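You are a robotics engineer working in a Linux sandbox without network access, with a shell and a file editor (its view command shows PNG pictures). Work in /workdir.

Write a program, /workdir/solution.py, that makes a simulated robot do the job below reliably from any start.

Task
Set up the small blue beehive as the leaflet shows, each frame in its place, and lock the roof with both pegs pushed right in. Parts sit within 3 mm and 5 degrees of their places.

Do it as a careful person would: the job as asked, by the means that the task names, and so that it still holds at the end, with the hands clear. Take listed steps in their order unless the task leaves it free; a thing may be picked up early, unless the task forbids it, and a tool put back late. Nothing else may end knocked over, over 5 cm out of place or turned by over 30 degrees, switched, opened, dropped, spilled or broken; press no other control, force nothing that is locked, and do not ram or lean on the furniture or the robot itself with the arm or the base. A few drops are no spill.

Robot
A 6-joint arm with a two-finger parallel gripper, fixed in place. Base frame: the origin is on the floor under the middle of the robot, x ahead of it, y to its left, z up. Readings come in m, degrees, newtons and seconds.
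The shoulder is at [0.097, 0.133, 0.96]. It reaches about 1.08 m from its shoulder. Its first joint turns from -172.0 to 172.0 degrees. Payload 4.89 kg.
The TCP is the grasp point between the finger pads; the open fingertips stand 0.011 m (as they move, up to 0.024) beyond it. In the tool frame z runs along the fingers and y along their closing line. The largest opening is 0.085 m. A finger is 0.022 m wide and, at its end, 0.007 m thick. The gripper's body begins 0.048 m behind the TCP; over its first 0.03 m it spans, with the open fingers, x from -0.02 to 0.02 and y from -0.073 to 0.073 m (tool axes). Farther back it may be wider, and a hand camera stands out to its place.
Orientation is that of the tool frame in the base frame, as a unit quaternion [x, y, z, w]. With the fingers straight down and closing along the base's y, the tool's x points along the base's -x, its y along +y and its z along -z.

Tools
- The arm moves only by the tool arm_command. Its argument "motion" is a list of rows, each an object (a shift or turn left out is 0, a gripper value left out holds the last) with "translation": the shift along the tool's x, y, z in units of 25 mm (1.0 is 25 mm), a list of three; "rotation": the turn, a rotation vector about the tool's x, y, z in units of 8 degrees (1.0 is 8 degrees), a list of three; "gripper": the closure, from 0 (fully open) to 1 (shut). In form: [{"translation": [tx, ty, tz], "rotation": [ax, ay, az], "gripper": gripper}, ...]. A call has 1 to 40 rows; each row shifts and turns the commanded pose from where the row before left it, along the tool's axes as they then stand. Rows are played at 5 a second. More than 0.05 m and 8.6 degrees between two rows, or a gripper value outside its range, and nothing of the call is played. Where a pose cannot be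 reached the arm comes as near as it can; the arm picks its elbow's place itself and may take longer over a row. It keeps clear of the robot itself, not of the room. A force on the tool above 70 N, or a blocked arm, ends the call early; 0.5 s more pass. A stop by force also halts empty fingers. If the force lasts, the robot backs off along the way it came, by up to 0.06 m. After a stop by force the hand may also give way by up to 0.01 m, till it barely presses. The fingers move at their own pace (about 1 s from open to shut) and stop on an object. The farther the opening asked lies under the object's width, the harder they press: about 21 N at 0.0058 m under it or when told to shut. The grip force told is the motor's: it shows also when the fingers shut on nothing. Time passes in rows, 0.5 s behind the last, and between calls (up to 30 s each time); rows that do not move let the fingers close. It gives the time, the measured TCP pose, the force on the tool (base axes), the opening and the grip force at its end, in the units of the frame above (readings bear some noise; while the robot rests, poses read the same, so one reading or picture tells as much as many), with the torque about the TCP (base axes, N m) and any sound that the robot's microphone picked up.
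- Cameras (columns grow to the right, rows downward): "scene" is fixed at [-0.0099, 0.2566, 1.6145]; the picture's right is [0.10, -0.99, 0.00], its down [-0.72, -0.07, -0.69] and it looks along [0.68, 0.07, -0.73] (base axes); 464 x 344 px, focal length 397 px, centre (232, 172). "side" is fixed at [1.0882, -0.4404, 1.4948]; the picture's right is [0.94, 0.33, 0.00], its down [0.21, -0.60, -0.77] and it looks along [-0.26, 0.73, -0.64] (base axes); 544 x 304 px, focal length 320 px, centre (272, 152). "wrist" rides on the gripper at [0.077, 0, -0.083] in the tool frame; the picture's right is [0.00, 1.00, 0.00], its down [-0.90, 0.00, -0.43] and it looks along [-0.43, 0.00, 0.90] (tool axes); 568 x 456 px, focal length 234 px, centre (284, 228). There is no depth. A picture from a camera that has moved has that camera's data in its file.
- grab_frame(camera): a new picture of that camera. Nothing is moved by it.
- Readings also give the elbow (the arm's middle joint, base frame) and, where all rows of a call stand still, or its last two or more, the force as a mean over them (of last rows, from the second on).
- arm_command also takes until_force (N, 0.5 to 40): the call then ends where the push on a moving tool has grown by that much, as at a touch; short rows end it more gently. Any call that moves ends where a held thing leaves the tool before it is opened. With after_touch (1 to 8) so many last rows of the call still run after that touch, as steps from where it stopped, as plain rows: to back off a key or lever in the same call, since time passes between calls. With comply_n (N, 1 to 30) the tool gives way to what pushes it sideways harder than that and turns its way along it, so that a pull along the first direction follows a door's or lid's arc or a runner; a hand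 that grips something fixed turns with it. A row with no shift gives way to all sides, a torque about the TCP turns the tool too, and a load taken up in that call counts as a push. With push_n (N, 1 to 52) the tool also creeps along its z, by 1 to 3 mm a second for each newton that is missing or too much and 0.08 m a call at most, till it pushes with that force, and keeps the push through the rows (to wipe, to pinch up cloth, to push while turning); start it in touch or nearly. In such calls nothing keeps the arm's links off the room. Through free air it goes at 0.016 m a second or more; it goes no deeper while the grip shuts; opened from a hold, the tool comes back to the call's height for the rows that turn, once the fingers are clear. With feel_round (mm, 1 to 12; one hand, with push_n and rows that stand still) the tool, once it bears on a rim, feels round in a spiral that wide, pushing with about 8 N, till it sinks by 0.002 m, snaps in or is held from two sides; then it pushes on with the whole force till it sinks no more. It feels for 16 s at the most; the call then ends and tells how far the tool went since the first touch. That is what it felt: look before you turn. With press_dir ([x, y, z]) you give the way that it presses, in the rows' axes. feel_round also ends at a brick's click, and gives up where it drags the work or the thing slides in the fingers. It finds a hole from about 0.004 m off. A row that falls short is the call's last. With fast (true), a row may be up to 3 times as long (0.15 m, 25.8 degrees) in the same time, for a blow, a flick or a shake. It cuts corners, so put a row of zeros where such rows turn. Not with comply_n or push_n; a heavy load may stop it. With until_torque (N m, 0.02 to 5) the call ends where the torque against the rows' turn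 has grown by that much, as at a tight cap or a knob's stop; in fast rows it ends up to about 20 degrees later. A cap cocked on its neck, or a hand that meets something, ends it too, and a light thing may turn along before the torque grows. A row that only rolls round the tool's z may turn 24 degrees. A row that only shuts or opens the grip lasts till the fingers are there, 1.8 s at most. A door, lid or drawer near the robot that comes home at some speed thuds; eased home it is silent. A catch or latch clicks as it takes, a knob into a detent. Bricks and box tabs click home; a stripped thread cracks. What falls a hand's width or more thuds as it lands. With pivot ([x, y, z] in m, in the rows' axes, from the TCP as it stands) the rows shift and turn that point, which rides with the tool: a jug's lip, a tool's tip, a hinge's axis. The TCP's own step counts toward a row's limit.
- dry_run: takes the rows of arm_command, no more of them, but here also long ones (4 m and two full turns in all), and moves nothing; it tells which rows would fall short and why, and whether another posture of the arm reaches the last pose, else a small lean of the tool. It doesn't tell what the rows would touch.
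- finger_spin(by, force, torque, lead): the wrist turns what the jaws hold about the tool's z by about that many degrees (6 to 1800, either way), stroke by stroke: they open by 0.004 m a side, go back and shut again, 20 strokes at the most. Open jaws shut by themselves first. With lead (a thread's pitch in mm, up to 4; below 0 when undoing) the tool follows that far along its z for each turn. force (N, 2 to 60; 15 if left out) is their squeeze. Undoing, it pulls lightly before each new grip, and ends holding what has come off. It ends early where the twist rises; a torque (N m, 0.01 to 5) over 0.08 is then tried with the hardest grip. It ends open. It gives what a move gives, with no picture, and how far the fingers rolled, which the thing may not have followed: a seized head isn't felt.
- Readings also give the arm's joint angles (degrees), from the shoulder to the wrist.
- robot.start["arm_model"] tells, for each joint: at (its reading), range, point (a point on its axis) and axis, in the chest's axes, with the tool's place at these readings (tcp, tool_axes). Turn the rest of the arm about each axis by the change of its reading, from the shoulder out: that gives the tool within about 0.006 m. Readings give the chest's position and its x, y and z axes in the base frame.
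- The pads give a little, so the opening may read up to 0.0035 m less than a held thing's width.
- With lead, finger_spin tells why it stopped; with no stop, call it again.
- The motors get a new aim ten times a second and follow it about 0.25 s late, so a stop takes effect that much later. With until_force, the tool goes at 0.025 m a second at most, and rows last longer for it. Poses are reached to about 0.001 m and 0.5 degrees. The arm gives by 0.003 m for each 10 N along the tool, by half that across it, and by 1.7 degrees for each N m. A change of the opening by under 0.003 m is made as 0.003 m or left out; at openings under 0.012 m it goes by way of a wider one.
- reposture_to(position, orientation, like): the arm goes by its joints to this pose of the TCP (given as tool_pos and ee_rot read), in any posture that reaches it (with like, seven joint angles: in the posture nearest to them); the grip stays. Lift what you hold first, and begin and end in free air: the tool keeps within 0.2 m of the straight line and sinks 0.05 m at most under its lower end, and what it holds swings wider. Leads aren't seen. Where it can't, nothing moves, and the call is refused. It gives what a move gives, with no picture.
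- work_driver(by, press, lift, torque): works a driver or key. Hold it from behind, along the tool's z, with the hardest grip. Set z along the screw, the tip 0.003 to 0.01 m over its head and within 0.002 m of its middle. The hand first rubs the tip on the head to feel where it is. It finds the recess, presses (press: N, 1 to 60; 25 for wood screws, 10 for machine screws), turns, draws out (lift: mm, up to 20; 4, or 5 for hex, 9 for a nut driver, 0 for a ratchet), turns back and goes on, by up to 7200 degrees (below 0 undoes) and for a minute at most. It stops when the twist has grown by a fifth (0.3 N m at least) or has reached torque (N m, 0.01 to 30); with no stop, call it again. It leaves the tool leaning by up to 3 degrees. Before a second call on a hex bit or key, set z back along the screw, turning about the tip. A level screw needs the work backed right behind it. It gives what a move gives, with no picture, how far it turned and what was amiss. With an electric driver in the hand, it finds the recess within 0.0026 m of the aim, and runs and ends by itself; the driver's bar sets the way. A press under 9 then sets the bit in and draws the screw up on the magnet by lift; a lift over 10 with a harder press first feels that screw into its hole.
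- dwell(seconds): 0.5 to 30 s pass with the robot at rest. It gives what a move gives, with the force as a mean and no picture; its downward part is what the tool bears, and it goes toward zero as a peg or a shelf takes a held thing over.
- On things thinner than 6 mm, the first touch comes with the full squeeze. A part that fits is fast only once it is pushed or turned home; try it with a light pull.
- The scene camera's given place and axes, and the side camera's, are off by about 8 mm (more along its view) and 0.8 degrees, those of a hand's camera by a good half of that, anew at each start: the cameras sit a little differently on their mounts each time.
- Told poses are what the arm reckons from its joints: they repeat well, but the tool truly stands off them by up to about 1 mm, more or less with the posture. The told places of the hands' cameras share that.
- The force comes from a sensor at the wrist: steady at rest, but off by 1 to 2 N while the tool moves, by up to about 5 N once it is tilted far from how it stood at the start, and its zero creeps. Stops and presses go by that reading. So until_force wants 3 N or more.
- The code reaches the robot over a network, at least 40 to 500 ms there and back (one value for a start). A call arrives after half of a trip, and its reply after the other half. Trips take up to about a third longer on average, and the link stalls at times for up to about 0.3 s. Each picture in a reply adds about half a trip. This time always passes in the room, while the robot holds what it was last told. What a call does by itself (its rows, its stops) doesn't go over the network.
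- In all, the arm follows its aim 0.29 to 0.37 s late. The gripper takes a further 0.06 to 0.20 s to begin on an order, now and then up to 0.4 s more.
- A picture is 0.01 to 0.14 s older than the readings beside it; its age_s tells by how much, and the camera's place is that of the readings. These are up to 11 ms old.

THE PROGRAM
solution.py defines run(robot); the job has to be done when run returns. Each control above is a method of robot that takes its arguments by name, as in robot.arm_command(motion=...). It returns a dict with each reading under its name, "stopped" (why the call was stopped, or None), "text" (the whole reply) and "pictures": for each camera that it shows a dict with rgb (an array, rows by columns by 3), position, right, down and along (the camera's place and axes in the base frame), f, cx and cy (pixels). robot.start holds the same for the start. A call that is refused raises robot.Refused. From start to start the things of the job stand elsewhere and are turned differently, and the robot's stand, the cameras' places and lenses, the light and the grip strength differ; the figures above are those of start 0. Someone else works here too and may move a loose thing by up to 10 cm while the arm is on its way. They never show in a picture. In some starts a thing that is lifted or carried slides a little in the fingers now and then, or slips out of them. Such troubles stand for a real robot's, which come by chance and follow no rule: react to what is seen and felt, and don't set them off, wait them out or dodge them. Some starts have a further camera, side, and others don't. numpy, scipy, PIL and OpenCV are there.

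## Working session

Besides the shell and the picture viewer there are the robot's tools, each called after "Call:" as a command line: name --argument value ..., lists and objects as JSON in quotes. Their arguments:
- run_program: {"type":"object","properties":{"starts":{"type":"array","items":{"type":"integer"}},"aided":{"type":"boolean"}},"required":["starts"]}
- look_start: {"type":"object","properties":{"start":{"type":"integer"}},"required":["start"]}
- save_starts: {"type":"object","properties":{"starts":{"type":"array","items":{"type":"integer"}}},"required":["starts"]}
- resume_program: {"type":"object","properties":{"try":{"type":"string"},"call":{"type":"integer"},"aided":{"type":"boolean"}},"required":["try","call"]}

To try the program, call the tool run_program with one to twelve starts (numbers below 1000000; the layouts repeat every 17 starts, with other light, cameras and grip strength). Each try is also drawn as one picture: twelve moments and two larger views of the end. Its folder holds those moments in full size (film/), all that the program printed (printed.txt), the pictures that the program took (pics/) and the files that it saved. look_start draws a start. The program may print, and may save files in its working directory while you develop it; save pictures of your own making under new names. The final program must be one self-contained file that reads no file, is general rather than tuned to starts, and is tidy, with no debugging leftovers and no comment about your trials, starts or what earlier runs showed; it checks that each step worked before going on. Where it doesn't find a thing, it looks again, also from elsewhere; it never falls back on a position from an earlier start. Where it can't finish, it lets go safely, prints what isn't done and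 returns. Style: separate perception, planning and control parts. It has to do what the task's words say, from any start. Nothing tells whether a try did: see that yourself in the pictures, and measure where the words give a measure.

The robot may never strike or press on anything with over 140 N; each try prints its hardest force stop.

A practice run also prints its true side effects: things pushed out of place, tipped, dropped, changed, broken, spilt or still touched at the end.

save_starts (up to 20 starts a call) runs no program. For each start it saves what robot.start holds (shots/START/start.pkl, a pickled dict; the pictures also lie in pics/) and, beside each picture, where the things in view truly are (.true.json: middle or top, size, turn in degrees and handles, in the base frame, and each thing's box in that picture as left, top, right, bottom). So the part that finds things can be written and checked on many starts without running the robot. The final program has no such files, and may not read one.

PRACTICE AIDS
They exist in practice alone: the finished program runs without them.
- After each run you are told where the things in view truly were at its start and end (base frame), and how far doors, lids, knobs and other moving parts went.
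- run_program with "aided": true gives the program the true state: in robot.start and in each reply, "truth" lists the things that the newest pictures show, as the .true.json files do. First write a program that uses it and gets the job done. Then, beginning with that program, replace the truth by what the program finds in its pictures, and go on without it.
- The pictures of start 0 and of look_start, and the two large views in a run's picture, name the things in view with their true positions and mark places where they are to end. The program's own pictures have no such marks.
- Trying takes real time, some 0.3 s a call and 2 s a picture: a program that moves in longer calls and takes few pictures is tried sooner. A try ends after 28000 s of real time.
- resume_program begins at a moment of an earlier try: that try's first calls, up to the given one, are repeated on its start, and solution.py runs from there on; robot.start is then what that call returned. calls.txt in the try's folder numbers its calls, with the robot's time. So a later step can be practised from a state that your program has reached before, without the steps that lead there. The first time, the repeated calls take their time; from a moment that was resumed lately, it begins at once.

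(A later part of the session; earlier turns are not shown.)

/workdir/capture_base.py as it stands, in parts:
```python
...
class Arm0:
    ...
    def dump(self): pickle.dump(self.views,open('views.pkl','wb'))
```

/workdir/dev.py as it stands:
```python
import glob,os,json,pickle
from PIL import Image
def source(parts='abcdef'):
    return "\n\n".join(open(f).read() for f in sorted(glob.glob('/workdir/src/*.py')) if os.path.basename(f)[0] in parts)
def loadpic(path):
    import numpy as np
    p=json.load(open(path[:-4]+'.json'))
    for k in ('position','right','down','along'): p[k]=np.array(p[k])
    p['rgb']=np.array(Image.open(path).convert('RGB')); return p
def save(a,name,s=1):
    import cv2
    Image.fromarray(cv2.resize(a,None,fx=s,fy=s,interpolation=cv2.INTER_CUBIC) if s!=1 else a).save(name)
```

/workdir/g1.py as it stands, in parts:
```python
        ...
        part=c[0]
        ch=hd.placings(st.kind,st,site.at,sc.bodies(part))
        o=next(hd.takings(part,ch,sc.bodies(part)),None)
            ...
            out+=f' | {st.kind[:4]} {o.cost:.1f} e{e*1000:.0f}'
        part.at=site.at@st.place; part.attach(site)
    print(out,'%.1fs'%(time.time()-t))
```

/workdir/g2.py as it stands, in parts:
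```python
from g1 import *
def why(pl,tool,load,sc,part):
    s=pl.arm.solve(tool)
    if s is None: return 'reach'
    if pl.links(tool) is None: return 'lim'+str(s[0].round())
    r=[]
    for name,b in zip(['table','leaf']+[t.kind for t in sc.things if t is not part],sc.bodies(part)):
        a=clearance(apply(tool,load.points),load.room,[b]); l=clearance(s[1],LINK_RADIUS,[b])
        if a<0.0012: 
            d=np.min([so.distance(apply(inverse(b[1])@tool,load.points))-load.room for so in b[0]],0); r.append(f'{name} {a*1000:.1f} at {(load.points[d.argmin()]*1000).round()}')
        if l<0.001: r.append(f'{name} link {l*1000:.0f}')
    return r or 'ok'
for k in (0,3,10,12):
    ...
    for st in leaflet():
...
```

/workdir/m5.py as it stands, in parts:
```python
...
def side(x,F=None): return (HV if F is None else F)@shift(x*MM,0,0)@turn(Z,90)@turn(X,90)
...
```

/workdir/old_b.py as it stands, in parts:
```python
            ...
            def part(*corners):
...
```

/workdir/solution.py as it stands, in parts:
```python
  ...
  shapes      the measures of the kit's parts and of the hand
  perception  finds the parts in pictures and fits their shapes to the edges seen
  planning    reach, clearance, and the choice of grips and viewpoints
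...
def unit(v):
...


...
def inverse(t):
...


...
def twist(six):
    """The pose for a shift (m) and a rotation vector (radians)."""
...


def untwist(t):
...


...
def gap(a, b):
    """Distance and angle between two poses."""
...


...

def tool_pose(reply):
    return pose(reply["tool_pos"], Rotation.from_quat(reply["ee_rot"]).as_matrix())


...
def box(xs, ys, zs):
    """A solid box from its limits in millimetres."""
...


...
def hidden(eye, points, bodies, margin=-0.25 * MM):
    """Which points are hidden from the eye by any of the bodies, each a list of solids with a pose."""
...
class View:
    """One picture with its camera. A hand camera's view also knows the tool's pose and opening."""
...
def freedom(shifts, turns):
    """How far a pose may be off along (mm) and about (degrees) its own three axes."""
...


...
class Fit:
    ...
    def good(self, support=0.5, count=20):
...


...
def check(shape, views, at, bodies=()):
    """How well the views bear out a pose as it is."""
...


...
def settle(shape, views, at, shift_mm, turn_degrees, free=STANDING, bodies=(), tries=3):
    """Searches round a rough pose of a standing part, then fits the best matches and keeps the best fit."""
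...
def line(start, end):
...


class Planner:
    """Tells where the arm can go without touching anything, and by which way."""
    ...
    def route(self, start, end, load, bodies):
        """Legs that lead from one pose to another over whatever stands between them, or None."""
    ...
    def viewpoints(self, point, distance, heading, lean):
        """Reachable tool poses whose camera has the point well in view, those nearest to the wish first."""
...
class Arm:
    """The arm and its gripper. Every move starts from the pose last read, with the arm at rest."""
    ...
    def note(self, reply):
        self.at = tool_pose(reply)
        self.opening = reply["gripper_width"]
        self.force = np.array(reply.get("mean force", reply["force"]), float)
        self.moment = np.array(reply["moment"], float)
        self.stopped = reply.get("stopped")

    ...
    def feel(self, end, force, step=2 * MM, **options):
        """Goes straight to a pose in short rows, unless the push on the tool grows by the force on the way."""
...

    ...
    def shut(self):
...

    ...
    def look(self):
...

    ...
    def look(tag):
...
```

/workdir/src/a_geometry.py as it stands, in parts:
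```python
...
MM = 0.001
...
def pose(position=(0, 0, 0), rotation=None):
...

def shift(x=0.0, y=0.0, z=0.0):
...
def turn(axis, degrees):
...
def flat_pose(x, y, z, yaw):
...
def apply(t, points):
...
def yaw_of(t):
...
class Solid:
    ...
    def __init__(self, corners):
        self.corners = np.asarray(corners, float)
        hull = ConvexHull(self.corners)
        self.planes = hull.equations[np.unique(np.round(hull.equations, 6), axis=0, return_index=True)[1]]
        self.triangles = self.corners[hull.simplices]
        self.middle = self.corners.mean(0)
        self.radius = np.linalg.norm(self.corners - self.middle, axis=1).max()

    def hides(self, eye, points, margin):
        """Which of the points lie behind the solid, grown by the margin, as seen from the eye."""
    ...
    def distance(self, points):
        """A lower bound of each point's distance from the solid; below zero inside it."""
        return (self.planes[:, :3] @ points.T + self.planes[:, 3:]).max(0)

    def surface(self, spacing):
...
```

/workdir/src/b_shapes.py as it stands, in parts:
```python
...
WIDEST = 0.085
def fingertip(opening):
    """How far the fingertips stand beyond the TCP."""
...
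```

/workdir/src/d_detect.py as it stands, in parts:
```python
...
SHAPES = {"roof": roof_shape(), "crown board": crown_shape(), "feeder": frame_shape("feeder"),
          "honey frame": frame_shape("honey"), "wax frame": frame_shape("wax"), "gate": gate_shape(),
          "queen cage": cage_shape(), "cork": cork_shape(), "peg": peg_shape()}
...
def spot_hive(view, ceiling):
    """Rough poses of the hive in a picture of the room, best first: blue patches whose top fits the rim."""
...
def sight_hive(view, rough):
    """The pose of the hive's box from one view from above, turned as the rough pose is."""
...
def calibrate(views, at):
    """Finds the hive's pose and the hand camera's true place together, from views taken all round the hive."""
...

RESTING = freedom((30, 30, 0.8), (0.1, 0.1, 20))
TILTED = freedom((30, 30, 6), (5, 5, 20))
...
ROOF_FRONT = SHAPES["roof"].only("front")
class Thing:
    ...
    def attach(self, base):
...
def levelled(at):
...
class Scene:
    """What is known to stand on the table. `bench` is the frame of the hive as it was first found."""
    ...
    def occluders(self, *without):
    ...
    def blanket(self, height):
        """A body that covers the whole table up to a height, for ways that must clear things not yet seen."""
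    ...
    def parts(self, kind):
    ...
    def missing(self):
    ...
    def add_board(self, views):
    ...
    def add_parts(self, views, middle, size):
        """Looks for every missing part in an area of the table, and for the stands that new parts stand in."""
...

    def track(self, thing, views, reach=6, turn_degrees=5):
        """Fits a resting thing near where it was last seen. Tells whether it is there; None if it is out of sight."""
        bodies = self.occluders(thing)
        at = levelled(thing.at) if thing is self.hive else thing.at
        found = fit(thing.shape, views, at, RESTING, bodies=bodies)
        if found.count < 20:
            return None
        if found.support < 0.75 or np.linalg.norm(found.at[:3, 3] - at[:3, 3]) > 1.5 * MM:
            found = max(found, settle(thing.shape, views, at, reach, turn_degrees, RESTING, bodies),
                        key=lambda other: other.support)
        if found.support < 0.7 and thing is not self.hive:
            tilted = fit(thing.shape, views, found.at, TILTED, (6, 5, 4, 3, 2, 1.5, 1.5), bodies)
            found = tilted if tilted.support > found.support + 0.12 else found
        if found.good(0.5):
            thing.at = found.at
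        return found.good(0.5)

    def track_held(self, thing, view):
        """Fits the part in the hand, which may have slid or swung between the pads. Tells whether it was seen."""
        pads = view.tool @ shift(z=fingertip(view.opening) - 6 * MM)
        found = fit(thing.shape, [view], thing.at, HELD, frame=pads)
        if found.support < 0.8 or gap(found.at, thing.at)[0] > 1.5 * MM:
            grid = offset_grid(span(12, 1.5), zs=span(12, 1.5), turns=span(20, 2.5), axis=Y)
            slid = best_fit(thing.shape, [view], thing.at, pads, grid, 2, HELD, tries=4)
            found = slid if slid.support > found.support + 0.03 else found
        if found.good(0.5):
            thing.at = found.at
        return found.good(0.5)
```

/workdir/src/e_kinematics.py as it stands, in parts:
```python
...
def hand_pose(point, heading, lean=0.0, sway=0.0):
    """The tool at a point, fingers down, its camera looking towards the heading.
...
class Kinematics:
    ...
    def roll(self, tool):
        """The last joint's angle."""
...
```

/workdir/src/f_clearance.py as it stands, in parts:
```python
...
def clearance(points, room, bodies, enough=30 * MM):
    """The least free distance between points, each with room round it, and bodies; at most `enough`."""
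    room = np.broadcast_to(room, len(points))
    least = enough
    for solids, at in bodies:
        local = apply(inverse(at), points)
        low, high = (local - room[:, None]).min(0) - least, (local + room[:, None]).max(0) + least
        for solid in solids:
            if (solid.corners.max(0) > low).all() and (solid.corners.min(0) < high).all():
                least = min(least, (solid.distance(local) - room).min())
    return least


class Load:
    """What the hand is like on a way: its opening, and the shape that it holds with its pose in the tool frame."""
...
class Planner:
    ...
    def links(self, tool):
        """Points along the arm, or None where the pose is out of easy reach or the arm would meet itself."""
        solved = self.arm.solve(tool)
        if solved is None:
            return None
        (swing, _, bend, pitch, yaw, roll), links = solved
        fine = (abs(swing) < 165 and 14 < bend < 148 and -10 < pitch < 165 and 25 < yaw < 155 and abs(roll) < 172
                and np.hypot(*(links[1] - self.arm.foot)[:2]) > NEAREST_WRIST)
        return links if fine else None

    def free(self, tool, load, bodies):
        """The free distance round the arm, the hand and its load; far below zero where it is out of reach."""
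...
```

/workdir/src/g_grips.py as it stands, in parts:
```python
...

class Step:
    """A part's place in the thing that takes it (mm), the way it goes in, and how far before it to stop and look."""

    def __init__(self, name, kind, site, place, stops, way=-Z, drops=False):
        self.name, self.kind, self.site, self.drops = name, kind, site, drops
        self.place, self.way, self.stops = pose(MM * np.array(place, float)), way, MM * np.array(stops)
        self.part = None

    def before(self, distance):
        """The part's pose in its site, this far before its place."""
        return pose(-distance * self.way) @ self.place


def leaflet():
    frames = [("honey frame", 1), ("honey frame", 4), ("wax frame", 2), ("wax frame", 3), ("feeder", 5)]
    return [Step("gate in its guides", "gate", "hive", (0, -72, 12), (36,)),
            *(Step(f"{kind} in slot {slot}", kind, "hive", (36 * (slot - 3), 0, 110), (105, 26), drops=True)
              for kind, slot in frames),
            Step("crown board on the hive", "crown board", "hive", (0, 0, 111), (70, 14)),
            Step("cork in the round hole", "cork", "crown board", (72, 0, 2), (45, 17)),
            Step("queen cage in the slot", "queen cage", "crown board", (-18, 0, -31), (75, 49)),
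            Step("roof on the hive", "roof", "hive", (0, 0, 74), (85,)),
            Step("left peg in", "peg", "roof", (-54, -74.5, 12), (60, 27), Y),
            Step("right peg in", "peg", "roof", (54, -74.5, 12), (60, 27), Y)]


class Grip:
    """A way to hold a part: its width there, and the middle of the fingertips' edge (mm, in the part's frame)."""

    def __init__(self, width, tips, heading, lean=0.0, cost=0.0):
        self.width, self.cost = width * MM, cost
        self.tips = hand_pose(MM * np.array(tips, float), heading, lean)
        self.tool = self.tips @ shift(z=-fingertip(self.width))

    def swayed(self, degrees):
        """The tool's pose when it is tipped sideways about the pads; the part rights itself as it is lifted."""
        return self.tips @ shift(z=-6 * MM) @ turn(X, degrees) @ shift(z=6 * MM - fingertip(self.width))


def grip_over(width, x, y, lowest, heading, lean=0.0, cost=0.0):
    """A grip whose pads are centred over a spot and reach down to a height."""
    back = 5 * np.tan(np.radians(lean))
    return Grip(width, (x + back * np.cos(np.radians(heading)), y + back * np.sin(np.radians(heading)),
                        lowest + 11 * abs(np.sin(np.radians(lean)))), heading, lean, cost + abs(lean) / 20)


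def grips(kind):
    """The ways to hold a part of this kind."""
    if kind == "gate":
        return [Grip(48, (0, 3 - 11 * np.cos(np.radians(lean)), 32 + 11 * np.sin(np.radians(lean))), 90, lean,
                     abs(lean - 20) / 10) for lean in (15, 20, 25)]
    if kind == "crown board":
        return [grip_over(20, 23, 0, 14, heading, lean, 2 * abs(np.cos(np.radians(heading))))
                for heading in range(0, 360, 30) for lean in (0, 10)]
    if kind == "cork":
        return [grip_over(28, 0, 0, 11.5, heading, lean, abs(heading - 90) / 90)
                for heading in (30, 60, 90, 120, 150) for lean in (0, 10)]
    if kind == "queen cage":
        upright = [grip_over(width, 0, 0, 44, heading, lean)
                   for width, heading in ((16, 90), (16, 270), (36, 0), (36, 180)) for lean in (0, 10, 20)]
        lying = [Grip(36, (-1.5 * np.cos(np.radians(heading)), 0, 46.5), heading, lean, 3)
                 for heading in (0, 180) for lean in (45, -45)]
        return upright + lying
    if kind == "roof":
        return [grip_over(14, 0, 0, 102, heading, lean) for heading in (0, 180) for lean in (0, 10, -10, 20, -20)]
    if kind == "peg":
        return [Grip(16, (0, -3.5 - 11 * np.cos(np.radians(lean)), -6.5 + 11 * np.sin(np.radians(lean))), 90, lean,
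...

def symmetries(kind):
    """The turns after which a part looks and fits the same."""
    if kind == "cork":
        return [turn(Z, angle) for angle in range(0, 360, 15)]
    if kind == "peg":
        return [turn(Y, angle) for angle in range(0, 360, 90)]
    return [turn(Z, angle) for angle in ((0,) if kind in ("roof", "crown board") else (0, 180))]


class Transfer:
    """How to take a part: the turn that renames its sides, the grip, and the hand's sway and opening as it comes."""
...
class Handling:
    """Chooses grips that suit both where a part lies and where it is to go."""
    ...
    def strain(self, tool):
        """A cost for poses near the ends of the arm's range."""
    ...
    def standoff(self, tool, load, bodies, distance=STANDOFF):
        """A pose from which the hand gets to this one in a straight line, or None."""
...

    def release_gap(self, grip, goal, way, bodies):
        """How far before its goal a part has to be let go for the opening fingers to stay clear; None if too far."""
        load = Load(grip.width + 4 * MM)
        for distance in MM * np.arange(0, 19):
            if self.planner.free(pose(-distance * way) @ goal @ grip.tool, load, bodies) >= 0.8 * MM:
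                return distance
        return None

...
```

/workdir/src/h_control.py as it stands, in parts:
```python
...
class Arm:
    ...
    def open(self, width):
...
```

```bash
cd /workdir && python - <<'EOF'
p='src/a_geometry.py'; s=open(p).read()
s=s.replace('''        return (self.planes[:, :3] @ points.T + self.planes[:, 3:]).max(0)
''','''        planes = (self.planes[:, :3] @ points.T + self.planes[:, 3:]).max(0)
        beyond = np.maximum(np.maximum(self.low - points, points - self.high), 0)
        return np.where(planes > 0, np.maximum(planes, np.sqrt(np.einsum("ij,ij->i", beyond, beyond))), planes)
''')
s=s.replace('''        self.middle = self.corners.mean(0)
        self.radius = np.linalg.norm(self.corners - self.middle, axis=1).max()

    def hides''','''        self.low, self.middle, self.high = self.corners.min(0), self.corners.mean(0), self.corners.max(0)
        self.radius = np.linalg.norm(self.corners - self.middle, axis=1).max()

    def hides''')
open(p,'w').write(s)
p='src/f_clearance.py'; s=open(p).read()
s=s.replace("(solid.corners.max(0) > low).all() and (solid.corners.min(0) < high).all()","(solid.high > low).all() and (solid.low < high).all()")
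s=s.replace("14 < bend < 148 and -10 < pitch < 165","14 < bend < 152 and 10 < pitch < 215")
open(p,'w').write(s)
EOF
python g1.py | cut -c1-3,110-; python g2.py
```

```text
 0  0.0 e0 | quee NONE(16) | roof 0.5 e0 | peg 0.0 e0 | peg 1.6 e0 1.6s
 1  0.0 e0 | quee NONE(16) | roof 1.4 e0 | peg NONE(3) | peg 0.7 e0 1.4s
 2  0.0 e0 | quee 0.0 e0 | roof 0.9 e0 | peg NONE(3) | peg 0.2 e0 1.3s
 3  0.0 e0 | quee 0.0 e0 | roof 0.1 e0 | peg 0.6 e0 | peg 0.0 e0 1.3s
 4  0.0 e0 | quee 0.5 e0 | roof 1.1 e0 | peg NONE(3) | peg 1.0 e0 1.4s
 5  0.0 e0 | quee 0.0 e0 | roof 1.5 e0 | peg NONE(3) | peg 0.0 e0 1.5s
 6  0.0 e0 | quee 0.0 e0 | roof 0.4 e0 | peg NONE(3) | peg 0.0 e0 1.4s
 7  0.0 e0 | quee 0.0 e0 | roof 0.2 e0 | peg 0.0 e0 | peg 0.0 e0 1.4s
 8  0.0 e0 | quee 0.0 e0 | roof 0.1 e0 | peg 0.0 e0 | peg 1.0 e0 1.4s
 9  0.0 e0 | quee 0.1 e0 | roof 1.4 e0 | peg 2.0 e0 | peg NONE(3) 1.7s
10  0.0 e0 | quee 0.0 e0 | roof 0.1 e0 | peg 0.0 e0 | peg NONE(2) 1.5s
11  0.0 e0 | quee 7.8 e4 | roof 1.3 e0 | peg 0.1 e0 | peg 0.0 e0 1.4s
12  0.0 e0 | quee 0.0 e0 | roof 0.1 e0 | peg 0.6 e0 | peg 0.0 e0 1.4s
13  0.0 e0 | quee 0.0 e0 | roof 0.3 e0 | peg 0.0 e0 | peg 0.0 e0 1.4s
14  0.0 e0 | quee 0.1 e0 | roof 0.8 e0 | peg 0.1 e0 | peg 0.0 e0 1.4s
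15  0.0 e0 | quee 0.0 e0 | roof 0.9 e0 | peg 2.1 e0 | peg 0.1 e0 1.5s
16  0.0 e0 | quee 0.0 e0 | roof 5.3 e0 | peg NONE(3) | peg 0.0 e0 1.5s
0 left peg in place ok | pick ok -76
0 left peg in place ok | pick ok -76
0 left peg in place ok | pick ok -76
0 right peg in place ok | pick ok 124
0 right peg in place ok | pick ok 124
0 right peg in place ok | pick ok 124
3 left peg in place ok | pick ok 74
3 left peg in place ok | pick ok 74
3 left peg in place ok | pick ok 74
3 right peg in place ok | pick ok 0
3 right peg in place ok | pick ok 0
3 right peg in place ok | pick ok 0
10 left peg in place ok | pick ok -92
10 left peg in place ok | pick ok -92
10 left peg in place ok | pick ok -92
10 right peg in place ok | pick ['hive -5.1 at [ 92. -46. -76.]', 'roof -9.4 at [  92.  -46. -112.]'] -171
10 right peg in place ok | pick ['hive -7.0 at [ 92. -46. -76.]', 'roof -10.6 at [  92.  -46. -112.]'] -171
10 right peg in place ok | pick ['hive -9.3 at [ 60. -46. -76.]', 'roof -10.5 at [ 14. -61. -88.]'] -171
12 left peg in place ok | pick ok 79
12 left peg in place ok | pick ok 79
12 left peg in place ok | pick ok 79
12 right peg in place ok | pick ok 0
12 right peg in place ok | pick ok 0
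12 right peg in place ok | pick ok 0
```

```bash
cd /workdir && python - <<'EOF'
p='src/g_grips.py'; s=open(p).read()
old=s[s.index('class Step:'):s.index('class Grip:')]
new='''class Step:
    """A part's place in the thing that takes it, the way it goes in, and how far before it to stop and look (mm)."""

    def __init__(self, name, kind, site, place, stops, way=-Z):
        self.name, self.kind, self.site = name, kind, site
        self.place, self.way, self.stops = place, way, MM * np.array(stops)
        self.part = None

    def before(self, distance):
        """The part's pose in its site, this far before its place."""
        return pose(-distance * self.way) @ self.place


def leaflet():
    def place(*millimetres):
        return pose(MM * np.array(millimetres))

    frames = [("honey frame", 1), ("honey frame", 4), ("wax frame", 2), ("wax frame", 3), ("feeder", 5)]
    return [Step("gate in its guides", "gate", "hive", place(0, -72, 12), (36,)),
            *(Step(f"{kind} in slot {slot}", kind, "hive", place(36 * (slot - 3), 0, 110), (105, 26))
              for kind, slot in frames),
            Step("crown board on the hive", "crown board", "hive", place(0, 0, 111), (70, 14)),
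            Step("cork in the round hole", "cork", "crown board", place(72, 0, 2), (45, 17)),
            Step("queen cage in the slot", "queen cage", "crown board", place(-18, 0, -31), (75, 49)),
            Step("roof on the hive", "roof", "hive", place(0, 0, 74), (85,)),
            Step("left peg in", "peg", "roof", place(-54, -74.5, 12), (60, 27), Y),
            Step("right peg in", "peg", "roof", place(54, -74.5, 12), (60, 27), Y)]


'''
s=s.replace(old,new)
old=s[s.index('class Grip:'):s.index('def symmetries(')]
new='''class Grip:
    """A way to hold a part: its width there (mm), and the hand's pose at the fingertips in the part's frame."""

    def __init__(self, width, tips, cost=0.0):
        self.width, self.tips, self.cost = width * MM, tips, cost
        self.tool = self.swayed(0)

    def swayed(self, degrees):
        """The tool's pose when it is tipped sideways about the pads; the part rights itself as it is lifted."""
        return self.tips @ shift(z=-6 * MM) @ turn(X, degrees) @ shift(z=6 * MM - fingertip(self.width))


def grip_over(width, x, lowest, heading, lean, cost=0.0):
    """A grip whose pads are centred over a spot on the part's x axis and reach down to a height."""
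    tips = turn(Z, heading)[:3, 0] * 5 * np.tan(np.radians(lean)) + (x, 0, lowest + 11 * abs(np.sin(np.radians(lean))))
    return Grip(width, hand_pose(MM * tips, heading, lean), cost + abs(lean) / 20)


def grip_before(width, farthest, lowest, lean, cost):
    """A grip that leans away from a wall behind the part: its pads reach to a limit in y and down to a height."""
    tips = (0, farthest - 11 * np.cos(np.radians(lean)), lowest + 11 * np.sin(np.radians(lean)))
    return Grip(width, hand_pose(MM * np.array(tips), 90, lean), cost)


def grips(kind):
    """The ways to hold a part of this kind for putting it in its place."""
    if kind == "gate":
        return [grip_before(48, 3, 32, lean, abs(lean - 20) / 10) for lean in (15, 20, 25)]
    if kind == "crown board":
        return [grip_over(20, 23, 14, heading, lean, 2 * abs(np.cos(np.radians(heading))))
                for heading in range(0, 360, 30) for lean in (0, 10)]
    if kind == "cork":
        return [grip_over(28, 0, 11.5, heading, lean, abs(heading - 90) / 90)
                for heading in (30, 60, 90, 120, 150) for lean in (0, 10)]
    if kind == "queen cage":
        standing = [grip_over(width, 0, 44, heading, lean)
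                    for width, heading in ((16, 90), (16, 270), (36, 0), (36, 180)) for lean in (0, 10, 20)]
        return standing + [Grip(36, hand_pose(MM * np.array((-1.5, 0, 46.5)), heading, lean), 3)
                           for heading, lean in ((0, 45), (180, -45))]
    if kind == "roof":
        return [grip_over(14, 0, 102, heading, lean) for heading in (0, 180) for lean in (0, 10, -10, 20, -20)]
    if kind == "peg":
        return [grip_before(16, -3.5, -6.5, lean, abs(lean - 25) / 10) for lean in (20, 25, 30)]
    return [grip_over(22, 0, -8, 90, lean) for lean in (0, 10)]


PINCHES = {"peg": [(16, X, (0, -12, 0))],
           "queen cage": [(36, Y, (0, 0, 47)), (30, Y, (0, 0, 24)), (54, Z, (0, 0, 27)), (16, X, (0, 0, 48))],
           "gate": [(48, X, (0, 0, 34)), (8, Y, (0, 0, 40)), (52, Z, (0, 0, 26))],
           "cork": [(28, X, (0, 0, 16)), (23, Z, (0, 0, 11.5))]}


def moving_grips(kind):
    """Further grips, good enough to move a part to a better spot: from all round each pair of parallel sides."""
    found = grips(kind)
    for width, axis, centre in PINCHES.get(kind, ()):
        for sign, angle, depth in itertools.product((1, -1), range(0, 360, 15), (5, 2.5, 0)):
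            across = np.roll(axis, 1)
            axes = np.column_stack([across, sign * axis, np.cross(across, sign * axis)])
            found.append(Grip(width, pose(MM * np.array(centre), axes) @ turn(Y, angle) @ shift(z=depth * MM),
                              1 - depth / 5))
    return found


'''
s=s.replace(old,new)
old=s[s.index('    def release_gap('):]
new='''    def release_gap(self, tool, width, way, bodies):
        """How far before this pose the hand has to let go for its opening fingers to stay clear; None if too far."""
        load = Load(width + 4 * MM)
        for distance in MM * np.arange(0, 21):
            if self.planner.free(pose(-distance * way) @ tool, load, bodies) >= 0.8 * MM:
                return distance
        return None

    def takings(self, kind, at, choices, bodies):
        """All ways to take a part with these grips, each given with a cost, the best first."""
        options = []
        for (grip, cost), symmetry, sway in itertools.product(choices, symmetries(kind), (0, 6, -6, 12, -12)):
            tool = at @ symmetry @ grip.swayed(sway)
            if tool[2, 2] < -0.55 and self.planner.links(tool) is not None:
                cost += grip.cost + self.strain(tool) + abs(sway) / 2 + 1 + tool[2, 2]
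                options += [Transfer(symmetry, grip, sway, min(WIDEST, grip.width + spare * MM), cost + more)
                            for spare, more in ((14, 0), (9, 0.5), (6, 1.5))]
        for option in sorted(options, key=lambda option: option.cost):
            tool, load = at @ option.symmetry @ option.tool, Load(option.opening)
            if self.planner.free(tool, load, bodies) >= 0.8 * MM and self.standoff(tool, load, bodies) is not None:
                yield option

    def placings(self, choices, step, site, bodies, most=20 * MM):
        """Those of the grips with which a part can be brought to its place, each with a cost."""
        found = []
        for grip in choices:
            tool, first = site @ step.place @ grip.tool, site @ step.before(step.stops[0]) @ grip.tool
            if tool[2, 2] < -0.55 and self.planner.links(tool) is not None and self.planner.links(first) is not None:
                early = self.release_gap(tool, grip.width, site[:3, :3] @ step.way, bodies)
                if early is not None and early <= most:
                    found.append((grip, self.strain(tool) + early / (5 * MM)))
        return found

    def stagings(self, part, choices, scene):
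        """Steps that set a part down on the board where one of these grips can take it, the best first."""
        board, bodies = scene.parts("board")[0], scene.bodies(part)
        others, options = scene.bodies(part, board)[2:], []
        for face, yaw in itertools.product(FACES[part.kind], range(0, 360, 45)):
            for x in (60, 0, 120, -60, 180, -120, -180, -240):
                place = flat_pose(x * MM, -110 * MM, face.height, yaw) @ face.to_part
                if clearance(apply(board.at @ place, part.shape.surface), 0, others) > 22 * MM:
                    taking = next(self.takings(part.kind, board.at @ place, choices, bodies), None)
                    if taking is not None:
                        options.append((taking.cost, Step("staging", part.kind, "board", place, (25,))))
                    break
        return [step for _, step in sorted(options, key=lambda option: option[0])]

    def plan(self, part, step, scene):
        """How to take a part and the step to take it to: its own step if a grip suits both, else a staging."""
        bodies = scene.bodies(part)
        choices = self.placings(grips(part.kind), step, scene.parts(step.site)[0].at, bodies)
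        direct = next(self.takings(part.kind, part.at, choices, bodies), None)
        if direct is not None:
            return direct, step
        options = []
        for staging in self.stagings(part, choices, scene)[:6]:
            moves = self.placings(moving_grips(part.kind), staging, scene.parts("board")[0].at, bodies, 0)
            taking = next(self.takings(part.kind, part.at, moves, bodies), None)
            if taking is not None:
                options.append((taking.cost + 0.5 * len(options), taking, staging))
        return min(options, key=lambda option: option[0])[1:] if options else (None, None)
'''
s=s.replace(old,new)
open(p,'w').write(s)
s=open('g1.py').read()
old=s[s.index("        ch=hd.placings"):s.index("        part.at=site.at@st.place")]
new='''        o,to=hd.plan(part,st,sc)
        if o is None: out+=f' | {st.kind[:4]} NONE'
        else:
            out+=f' | {st.kind[:4]} {o.cost:.1f}'
            if to is not st:
                out+=f' stage{to.place[0,3]*1000:.0f},{yaw_of(to.place):.0f},z{to.place[2,2]:.1f} w{o.grip.width*1000:.0f}'; part.at=sc.parts('board')[0].at@to.place; o,to=hd.plan(part,st,sc); out+=f' {o.cost:.1f}'
'''
open('g1.py','w').write(s.replace(old,new))
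EOF
python g1.py | cut -c1-3,90-
```

```text
 0 0 | quee NONE | roof 0.6 | peg 0.1 | peg 1.7 14.3s
 1 0 | quee NONE | roof 1.4 | peg 0.4 stage72,-90,z1.0 w16 0.1 | peg 0.8 21.6s
 2 0 | quee 0.0 | roof 0.9 | peg 0.5 stage72,-90,z1.0 w16 0.1 | peg 0.3 5.7s
 3 0 | quee 0.0 | roof 0.1 | peg 0.7 | peg 0.1 1.1s
 4 0 | quee 0.6 | roof 1.1 | peg 1.1 stage68,-45,z1.0 w16 0.1 | peg 1.1 6.3s
 5 0 | quee 0.0 | roof 1.5 | peg 3.6 stage68,-45,z1.0 w16 0.1 | peg 0.1 7.2s
 6 0 | quee 0.0 | roof 0.4 | peg 1.1 stage60,0,z1.0 w16 0.1 | peg 0.1 5.8s
 7 0 | quee 0.0 | roof 0.2 | peg 0.1 | peg 0.1 1.2s
 8 0 | quee 0.0 | roof 0.1 | peg 0.1 | peg 1.1 1.2s
 9 0 | quee 0.1 | roof 1.5 | peg 2.0 | peg 1.0 stage72,-90,z1.0 w16 0.1 7.0s
10 0 | quee 0.0 | roof 0.1 | peg 0.1 | peg 0.5 stage72,-90,z1.0 w16 0.1 6.3s
11 0 | quee 8.0 | roof 1.4 | peg 0.2 | peg 0.1 1.1s
12 0 | quee 0.0 | roof 0.1 | peg 0.7 | peg 0.1 1.1s
13 0 | quee 0.0 | roof 0.3 | peg 0.1 | peg 0.1 1.1s
14 0 | quee 0.1 | roof 0.8 | peg 0.1 | peg 0.1 1.1s
15 0 | quee 0.0 | roof 0.9 | peg 2.2 | peg 0.2 1.2s
16 0 | quee 0.0 | roof 5.3 | peg 0.6 stage72,-90,z1.0 w16 0.1 | peg 0.1 7.4s
```

```bash
cd /workdir && python - <<'EOF'
p='src/g_grips.py'; s=open(p).read()
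old=s[s.index('        options = []\n        for staging in'):]
new='''        moves = [(grip, 0) for grip in moving_grips(part.kind)]
        takings = list(itertools.islice(self.takings(part.kind, part.at, moves, bodies), 30))
        options = [(taking.cost + cost, taking, staging)
                   for cost, staging in self.stagings(part, choices, scene) for taking in takings]
        for _, taking, staging in sorted(options, key=lambda option: option[0]):
            if self.placings([taking.grip], staging, scene.parts("board")[0].at, bodies, 0):
                return taking, staging
        return None, None
'''
s=s.replace(old,new)
s=s.replace('''        return [step for _, step in sorted(options, key=lambda option: option[0])]
''','''        return options
''')
s=s.replace('can take it, the best first."""\n        board','can take it, each with its cost."""\n        board')
# each grip and symmetry is offered once
s=s.replace('''        for option in sorted(options, key=lambda option: option.cost):
            tool, load = at @ option.symmetry @ option.tool, Load(option.opening)
            if self.planner.free(tool, load, bodies) >= 0.8 * MM and self.standoff(tool, load, bodies) is not None:
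                yield option
''','''        offered = set()
        for option in sorted(options, key=lambda option: option.cost):
            tool, load = at @ option.symmetry @ option.tool, Load(option.opening)
            if (option.grip not in offered and self.planner.free(tool, load, bodies) >= 0.8 * MM
                    and self.standoff(tool, load, bodies) is not None):
                offered.add(option.grip)
                yield option
''')
s=s.replace('"""All ways to take a part with these grips, each given with a cost, the best first."""','"""Ways to take a part with these grips, each given with a cost: one way for each grip, the best first."""')
open(p,'w').write(s)
EOF
python g1.py | cut -c1-3,90- | head -7
```

```text
 0 0 | quee 0.6 stage-87,0,z0.1 w30 4.1 | roof 0.6 | peg 0.1 | peg 1.7 4.3s
 1 0 | quee 0.0 stage-27,0,z0.1 w36 4.2 | roof 1.4 | peg 0.0 stage72,-90,z1.0 w16 0.1 | peg 0.8 7.7s
 2 0 | quee 0.0 | roof 0.9 | peg 0.0 stage72,-90,z1.0 w16 0.1 | peg 0.3 3.3s
 3 0 | quee 0.0 | roof 0.1 | peg 0.7 | peg 0.1 1.2s
 4 0 | quee 0.6 | roof 1.1 | peg 0.0 stage12,-90,z1.0 w16 0.1 | peg 1.1 3.5s
 5 0 | quee 0.0 | roof 1.5 | peg 3.3 stage72,-90,z1.0 w16 0.1 | peg 0.1 6.4s
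 6 0 | quee 0.0 | roof 0.4 | peg 0.0 stage72,-90,z1.0 w16 0.1 | peg 0.1 2.9s
```

```bash
cd /workdir && python - <<'EOF'
p='src/d_detect.py'; s=open(p).read()
old=s[s.index('    def track(self, thing'):s.index('    def track_held(')]
new='''    def gone(self, thing, view):
        """Whether the view shows clearly that a thing is no longer where it was."""
        found = fit(thing.shape, [view], thing.at, STEADY, (4, 3, 2), self.occluders(thing))
        return found.count >= max(50, len(thing.shape.points) / 6) and found.support < 0.35

    def track(self, thing, views):
        """Fits a resting thing near where it was last seen. Tells whether it is there; None if it is out of sight."""
        bodies = self.occluders(thing)
        at = levelled(thing.at) if thing is self.hive else thing.at
        found = fit(thing.shape, views, at, STEADY, bodies=bodies)
        if found.count < 25:
            return None
        if found.support < 0.72:
            moved = settle(thing.shape, views, at, 8, 8, RESTING, bodies)
            found = moved if moved.good(found.support + 0.1, 40) else found
        if found.support < 0.65 and thing is not self.hive:
            tilted = fit(thing.shape, views, found.at, TILTED, (6, 5, 4, 3, 2, 1.5, 1.5), bodies)
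            found = tilted if tilted.good(found.support + 0.15, 40) else found
        if found.good(0.5):
            thing.at = found.at
        return found.good(0.5)

    def track_placed(self, thing, views, guesses):
        """Fits a part that was let go, and may not have gone all the way in. Tells whether it was seen."""
        bodies = self.occluders(thing)
        fits = [fit(thing.shape, views, guess, SEATED, bodies=bodies) for guess in guesses]
        found = max(fits, key=lambda other: other.support + 0.04 * (other is fits[0]))
        if found.support < 0.7:
            tilted = max((fit(thing.shape, views, guess, TILTED, (8, 6, 5, 4, 3, 2, 1.5, 1.5), bodies)
                          for guess in guesses), key=lambda other: other.support)
            found = tilted if tilted.support > found.support + 0.12 else found
        if found.good(0.5):
            thing.at = found.at
        return found.good(0.5)

'''
s=s.replace(old,new)
s=s.replace('''RESTING = freedom(''','''STEADY = freedom((1.2, 1.2, 0.7), (0.05, 0.05, 1.2))
SEATED = freedom(1.5, 1.0)
RESTING = freedom(''')
open(p,'w').write(s)
EOF
cat > src/i_job.py <<'EOF'
# ======================================================================================
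# The job
# ======================================================================================

TALLEST = 125 * MM
HIVE_SIGHTS = [((0, 0, 116), 0.2, 0, -15), ((0, 0, 116), 0.2, -60, 5), ((0, 0, 116), 0.2, -130, -10),
               ((0, -40, 90), 0.25, 0, 25), ((0, 0, 116), 0.2, 60, 5), ((0, 0, 116), 0.2, 130, -10)]
SURVEY = [(-350, 70, 60), (-200, 70, 60), (-330, -120, 0), (-120, -120, 0), (80, -120, 0), (260, -120, 0),
          (420, -100, 0), (350, 70, 60), (200, 90, 60)]


class Mishap(Exception):
    """Something went otherwise than planned."""


class Job:
    def __init__(self, robot):
        self.start = robot.start
        self.planner = Planner(robot.start)
        self.handling = Handling(self.planner)
        self.arm = Arm(robot, self.planner.bracket)
        self.steps = leaflet()
        self.scene = None
        self.held = None
        self.width = 0.0

    # ---------------------------------------------------------------- moving about

    def load(self):
        return Load(self.arm.opening) if self.held is None else Load(self.width, self.held.shape, self.held.local)

    def check_hold(self):
        if self.held is not None and self.arm.opening < self.width - 5 * MM:
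            raise Mishap(f"the {self.held.kind} slipped out")

    def follow(self, legs):
        arrived = self.arm.follow(legs, self.held is not None)
        self.check_hold()
        if not arrived:
            raise Mishap("the arm did not get through")

    def travel(self, tool, unseen=()):
        """Goes to a pose by a free way, if possible high over the table. Tells whether there was a way."""
        bodies = [*self.scene.bodies(self.held), *unseen]
        for beneath in ([self.scene.blanket(TALLEST)], [])[self.held is not None:]:
            legs = self.planner.route(self.arm.at, tool, self.load(), bodies, beneath)
            if legs is not None:
                self.follow(legs)
                return True
        return False

    def visit(self, point, distance, heading=0, lean=-15, height=TALLEST, shows=None):
        """A view of a point, taken from above everything of this height; None if there is no place for it."""
        unseen = [self.scene.blanket(height)]
        for tool in self.planner.viewpoints(point, distance, yaw_of(self.scene.bench) + 90 + heading, lean):
            if (self.planner.free(tool, self.load(), self.scene.bodies(self.held) + unseen) > 15 * MM
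                    and (shows is None or shows((tool @ self.planner.bracket)[:3, 3])) and self.travel(tool, unseen)):
                return self.arm.look()
        return None

    def back_off(self, distance=STANDOFF):
        """Draws the empty hand back from what it is at."""
        start = self.handling.standoff(self.arm.at, self.load(), self.scene.bodies(), distance)
        self.follow([line(self.arm.at, self.arm.at @ shift(z=-distance / 2) if start is None else start)])

    # ---------------------------------------------------------------- finding things

    def room_views(self):
        """Pictures of the room: those of the start first, then new ones from high up all round the robot."""
        top = tool_pose(self.start)
        for name, picture in self.start["pictures"].items():
            yield View(picture, top, self.start["gripper_width"]) if name == "wrist" else View(picture)
        for bearing in (0, 40, -40, 80, -80):
            tool = hand_pose(self.planner.arm.foot * (1, 1, 0) + apply(turn(Z, bearing), (0.5, 0, top[2, 3] + 0.1)),
                             bearing)
            legs = self.planner.route(self.arm.at, tool, self.load(), [], [([box((-2000, 2000), (-2000, 2000), (-500, -30))], pose(top[:3, 3]))])
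            if legs is not None:
                self.follow(legs)
                yield self.arm.look()

    def find_hive(self):
        """Finds the hive, and with it the hand camera's true place."""
        for room in self.room_views():
            for rough in spot_hive(room, self.start["tool_pos"][2]):
                away = rough[:3, 1] @ (rough[:3, 3] - self.planner.arm.foot) > 0
                self.scene = Scene(rough @ turn(Z, 0 if away else 180))
                view = self.visit(apply(rough, (0, 0, 116 * MM)), 0.36, lean=-10, height=200 * MM)
                found = view and sight_hive(view, self.scene.bench)
                if not found or not found.good(0.6):
                    continue
                self.scene = Scene(found.at)
                views = [view] + [self.visit(apply(found.at, MM * np.array(point)), *sight)
                                  for point, *sight in HIVE_SIGHTS]
                views = [view for view in views if view]
                found, mount = calibrate(views, found.at)
                if found.good(0.6):
                    self.scene, self.arm.mount = Scene(found.at), mount
                    return views
        raise Mishap("the hive was not found")

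    def survey(self, views=(), heading=0, distance=0.29):
        """Looks over the whole board and takes stock of the parts that are not known yet."""
        bench = self.scene.bench
        views = [*views, *(self.visit(apply(bench, MM * np.array(spot)), distance, heading) for spot in SURVEY)]
        views = [view for view in views if view]
        if not self.scene.parts("board"):
            self.scene.add_board(views)
        self.scene.add_parts(views, apply(bench, (0.02, -0.04, 0)), (1.2, 0.6))

    def search(self, kind, near):
        """Looks for a missing part round a point, then all over the table, each from more than one side."""
        known, views = len(self.scene.parts(kind)), []
        for offset, heading in (((0, 0), 0), ((-0.08, 0.05), 50), ((0.08, 0.05), -50)) if near is not None else ():
            view = self.visit(near + self.scene.bench[:3, :2] @ offset, 0.27, heading)
            views += [view] if view else []
            self.scene.add_parts(views, near, (0.5, 0.5))
            if len(self.scene.parts(kind)) > known:
                return
        for heading, distance in ((0, 0.29), (60, 0.26), (-60, 0.33)):
            self.survey((), heading, distance)
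            if len(self.scene.parts(kind)) > known:
                return

    def lose(self, part):
        """Forgets where a part is, and looks for it again."""
        self.scene.things.remove(part)
        self.search(part.kind, part.middle)

    def orient_roof(self, roof):
        """Finds out which long side of the roof is its front, from the holes and the number on it."""
        sides = sorted((roof.at, roof.at @ turn(Z, 180)),
                       key=lambda at: -at[:3, 1] @ (at[:3, 3] - self.planner.arm.foot))
        for at in sides:
            marks, bodies = apply(at, ROOF_FRONT.points[::6]), self.scene.occluders()

            def shows(eye):
                return (unit(eye - marks) @ -at[:3, 1]).min() > 0.45 and hidden(eye, marks, bodies).mean() < 0.2

            view = self.visit(apply(at, MM * np.array((0, -75, 50))), 0.27,
                              yaw_of(at) - yaw_of(self.scene.bench), 20, shows=shows)
            if view and self.scene.track(roof, [view]):
                at = roof.at @ turn(Z, 0 if roof.at[:3, 0] @ at[:3, 0] > 0 else 180)
                found = check(ROOF_FRONT, [view], at, self.scene.occluders(roof))
                if found.count >= 30 and not 0.3 < found.support < 0.5:
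                    roof.at = at @ turn(Z, 0 if found.support > 0.4 else 180)
                    return
            elif view:
                self.lose(roof)
                raise Mishap("the roof is not where it was")
        raise Mishap("the front of the roof was not seen")

    def choose(self, step):
        """The loose part for a step: of two alike, the nearer one."""
        for searched in (False, True):
            loose = [part for part in self.scene.parts(step.kind) if part.base is None]
            if loose:
                return min(loose, key=lambda part: np.linalg.norm(part.middle - self.scene.hive.middle))
            if not searched:
                self.search(step.kind, None)
        raise Mishap(f"no {step.kind} was found")

    # ---------------------------------------------------------------- taking a part

    def review(self, part):
        """Looks at a part and what lies round it. Whatever has left its place is looked for again."""
        view = self.arm.look()
        if not self.scene.track(part, [view]):
            lost = [part]
        else:
            lost = [thing for thing in self.scene.things if thing.kind in SHAPES and thing.base is None
                    and thing is not part and np.linalg.norm(thing.middle - part.middle) < 0.2
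                    and self.scene.gone(thing, view)]
        if lost:
            self.back_off()
            self.lose(lost[0])
            raise Mishap(f"the {lost[0].kind} is not where it was")

    def come_to(self, part, step):
        """Brings the open hand before a part. Gives the way to take it and the step that the grip is for."""
        for _ in range(3):
            transfer, target = self.handling.plan(part, step, self.scene)
            if transfer is None:
                break
            planned = part.at = part.at @ transfer.symmetry
            load, bodies = Load(transfer.opening), self.scene.bodies(part)
            if not self.travel(self.handling.standoff(planned @ transfer.tool, load, bodies)):
                break
            self.arm.open(transfer.opening)
            self.review(part)
            distance, angle = gap(planned @ transfer.tool, part.at @ transfer.tool)
            if distance < 4 * MM and (angle < 5 or part.kind == "cork"):
                if part.kind == "cork":
                    part.at = pose(part.at[:3, 3], planned[:3, :3])
                self.follow([line(self.arm.at, part.at @ inverse(planned) @ self.arm.at)])
                return transfer, target
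        raise Mishap(f"the hand cannot get at the {part.kind}")

    def take(self, part, step):
        """Takes a part and lifts it a little. Gives the step that the grip is for."""
        transfer, target = self.come_to(part, step)
        for _ in range(2):
            self.arm.feel(part.at @ transfer.tool, 5, 4 * MM)
            if gap(self.arm.at, part.at @ transfer.tool)[0] > 2.5 * MM:
                self.back_off()
                raise Mishap(f"the fingers met something at the {part.kind}")
            self.review(part)
            if gap(self.arm.at, part.at @ transfer.tool)[0] < 1 * MM:
                break
        off = untwist(inverse(part.at @ transfer.tool) @ self.arm.at) * (1, 0, 1, 0, 1, 0)
        self.arm.shut()
        if not -5 * MM < self.arm.opening - transfer.grip.width < 2.5 * MM:
            self.arm.open(transfer.opening)
            self.back_off()
            raise Mishap(f"the grip on the {part.kind} failed")
        self.held, self.width = part, transfer.grip.width
        part.base, part.local = self.arm, inverse(transfer.grip.tool @ twist(off))
        self.arm.feel(shift(z=12 * MM) @ self.arm.at, 14, 3 * MM)
        self.check_hold()
        return target

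    # ---------------------------------------------------------------- putting it in

    def tool_for(self, step, distance):
        """Where the tool is when the held part is this far before its place."""
        return self.scene.parts(step.site)[0].at @ step.before(distance) @ inverse(self.held.local)

    def track_site(self, step, views):
        site = self.scene.parts(step.site)[0]
        for thing in (site.base, site) if step.site != "board" else ():
            if thing is not None:
                self.scene.track(thing, views)

    def line_up(self, step, distance):
        """Holds the part before its place, by what the camera sees of both."""
        for _ in range(3):
            self.follow([line(self.arm.at, self.tool_for(step, distance))])
            aim, view = self.tool_for(step, distance), self.arm.look()
            self.scene.track_held(self.held, view)
            self.track_site(step, [view])
            if gap(aim, self.tool_for(step, distance))[0] < 2 * MM:
                break
        self.follow([line(self.arm.at, self.tool_for(step, distance))])

    def put_in(self, step):
        """Brings the held part into its place, as far as the fingers can go with it."""
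        if not self.travel(self.tool_for(step, step.stops[0])):
            raise Mishap(f"there is no way for the {step.kind}")
        for distance in step.stops[:-1]:
            self.line_up(step, distance)
        for _ in range(4):
            self.line_up(step, step.stops[-1])
            way = self.scene.parts(step.site)[0].at[:3, :3] @ step.way
            early = self.handling.release_gap(self.tool_for(step, 0), self.width, way, self.scene.bodies(self.held))
            if early is None:
                break
            self.arm.feel(self.tool_for(step, early or -2.5 * MM), 4, 1.5 * MM)
            self.check_hold()
            if (self.tool_for(step, early) - self.arm.at)[:3, 3] @ way < 1.8 * MM:
                return
        raise Mishap(f"the {step.kind} does not go in")

    def let_go(self, step):
        """Lets go of the part in its place, draws back, and tells whether the part sits there."""
        part, site = self.held, self.scene.parts(step.site)[0]
        self.arm.open(self.width + 4 * MM)
        self.held = None
        part.attach(site)
        part.local = step.place
        views = [self.arm.look()]
        self.back_off()
        views.append(self.arm.look())
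        self.track_site(step, views)
        seen = self.scene.track_placed(part, views, [site.at @ step.before(MM * short) for short in (0, 4, 8, 14)])
        distance = np.linalg.norm(part.middle - apply(site.at @ step.place, part.shape.middle))
        angle = gap(part.local, step.place)[1]
        if seen and distance < 2.4 * MM and angle < 3.5 and step.site != "board":
            return True
        part.attach(None)
        if not seen:
            self.lose(part)
        return False

    # ---------------------------------------------------------------- the whole

    def recover(self):
        """Empties the hand after a mishap."""
        part, self.held = self.held, None
        if part is not None:
            part.attach(None)
            self.arm.open(self.width + 4 * MM)
            self.back_off()
            self.lose(part)

    def carry_out(self, step):
        for _ in range(7):
            try:
                part = self.choose(step)
                if part.kind == "roof":
                    self.orient_roof(part)
                if self.let_go_after(self.take(part, step)):
                    step.part = part
                    return
            except Mishap as mishap:
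                print(f"{step.name}: {mishap}")
                self.recover()
        raise Mishap("too many tries")

    def let_go_after(self, target):
        self.put_in(target)
        return self.let_go(target)

    def run(self):
        try:
            self.survey(self.find_hive())
            for step in self.steps:
                self.carry_out(step)
                print(f"done: {step.name}")
        except Mishap as mishap:
            print(f"gave up: {mishap}")
            print("not done: " + ", ".join(step.name for step in self.steps if step.part is None))
        if self.scene is not None:
            self.visit(self.scene.hive.middle, 0.4, lean=10)


def run(robot):
    Job(robot).run()
EOF
cat > dbg.py <<'EOF'


# ---- development wrapper (not part of the final program)
import pickle, time, traceback
LOG=[]; VIEWS=[]; TRUTH={}
def log(*a): LOG.append(' '.join(str(x) for x in a))
def s6(t):
    d=untwist(t); return '['+' '.join('%.1f'%x for x in np.r_[d[:3]*1000,np.degrees(d[3:])])+']'
class Spy:
    def __init__(self,robot): self.r=robot; self.start=robot.start; self.n=0; self.clock=0; self.last=None
    def __getattr__(self,name):
        def call(**k):
            r=getattr(self.r,name)(**k); self.n+=1; self.last=r; self.clock=r.get('clock',self.clock)
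            if name=='arm_command' and (r.get('stopped') or 'sound' in r or 'heard' in r.get('text','')):
                log(f'   #{self.n} stopped={r.get("stopped")} F={np.round(r["force"],1)} M={np.round(r["moment"],2)} w={r["gripper_width"]}',{k:r[k] for k in r if 'sound' in k or 'heard' in k})
            return r
        return call
def wrap_method(cls,name,before=None,after=None):
    f=getattr(cls,name)
    def g(self,*a,**k):
        c=before(self,*a,**k) if before else None
        r=f(self,*a,**k)
        if after: after(self,c,r,*a,**k)
        return r
    setattr(cls,name,g)
LASTFIT=[]
_fit=fit
def fit(*a,**k):
    r=_fit(*a,**k)
    if isinstance(r,Fit): LASTFIT.append(r)
    return r
def fits_text():
    t=' '.join(f'{f.support:.2f}/{f.count}' for f in LASTFIT[:9]); LASTFIT.clear(); return t
def _look(self,c,v):
    v.number=len(VIEWS)
    things=[(t.kind,t.at) for t in JOB.scene.things] if JOB.scene else []
    VIEWS.append(dict(pic=self.robot.last['pictures']['wrist'],tool=v.tool,opening=v.opening,mount=self.mount,truth=self.robot.last.get('truth'),things=things,call=self.robot.n,tag=''))
wrap_method(Arm,'look',after=_look)
def _pre(self,thing,*a,**k): LASTFIT.clear(); return thing.at
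def _vn(v): return [x.number for x in v] if isinstance(v,list) else v.number
for _n in ('track','track_held','track_placed'):
    wrap_method(Scene,_n,_pre,lambda self,c,r,thing,v,*a,_n=_n: log(f'   {_n} {thing.kind} v{_vn(v)} {r} d={s6(inverse(c)@thing.at)}',fits_text()))
wrap_method(Scene,'gone',_pre,lambda self,c,r,thing,v: log(f'   gone {thing.kind} v{v.number}',fits_text()) if r else None)
wrap_method(Scene,'add_parts',lambda self,*a: list(self.things),lambda self,c,r,*a: log('   found',[(t.kind,s6(inverse(self.bench)@t.at)) for t in self.things if t not in c],'missing',self.missing()))
wrap_method(Arm,'feel',after=lambda self,c,r,end,*a,**k: log(f'   #{self.robot.n} feel {r} left={s6(inverse(self.at)@end)} F={self.force.round(1)} M={self.moment.round(2)}'))
wrap_method(Arm,'follow',after=lambda self,c,r,legs,*a: log(f'   #{self.robot.n} follow {r} left={s6(inverse(self.at)@legs[-1].along(1))}') if not r or VERBOSE else None)
wrap_method(Arm,'shut',after=lambda self,c,r: log(f'   #{self.robot.n} shut {self.opening*1000:.1f}'))
wrap_method(Job,'carry_out',before=lambda self,step: log(f'== {step.name} #{self.arm.robot.n} t={self.arm.robot.clock:.0f}'))
wrap_method(Handling,'plan',after=lambda self,c,r,part,step,scene: log('   plan',None if r[0] is None else f'{r[1].name} cost {r[0].cost:.1f} w{r[0].grip.width*1000:.0f} open{r[0].opening*1000:.0f} at {s6(inverse(scene.bench)@part.at)}'))
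wrap_method(Job,'let_go',before=lambda self,step: self.held,after=lambda self,c,r,step: log(f'   let_go {r} off={s6(inverse(self.scene.parts(step.site)[0].at@step.place)@c.at)}'))
_print=print
def print(*a):
    log('!!',*a)
    if not str(a[0]).startswith('done'): _print(*a)
VERBOSE=False
def run(robot):
    global JOB
    JOB=Job(Spy(robot)); t=time.time()
    try: JOB.run()
    except Exception: print(traceback.format_exc()[-900:])
    _print('steps done',sum(s.part is not None for s in JOB.steps),'real %.0fs cpu %.0fs'%(time.time()-t,time.process_time()))
    open('log.txt','w').write('\n'.join(LOG)+'\n')
    pickle.dump(dict(views=VIEWS,hive=JOB.scene.bench,mount=JOB.arm.mount),open('views.pkl','wb'))
EOF
cat > build.py <<'EOF'
import sys
from dev import source
s=source('abcdefghi')
if len(sys.argv)>1: s+=open('dbg.py').read()+''.join('\n'+x+'\n' for x in sys.argv[2:])
open('solution.py','w').write(s); compile(s,'solution.py','exec')
EOF
python build.py d VERBOSE=True && df -h /workdir | tail -1
```

```text
/dev/vda        252G  2.1G   80G   3% /
```

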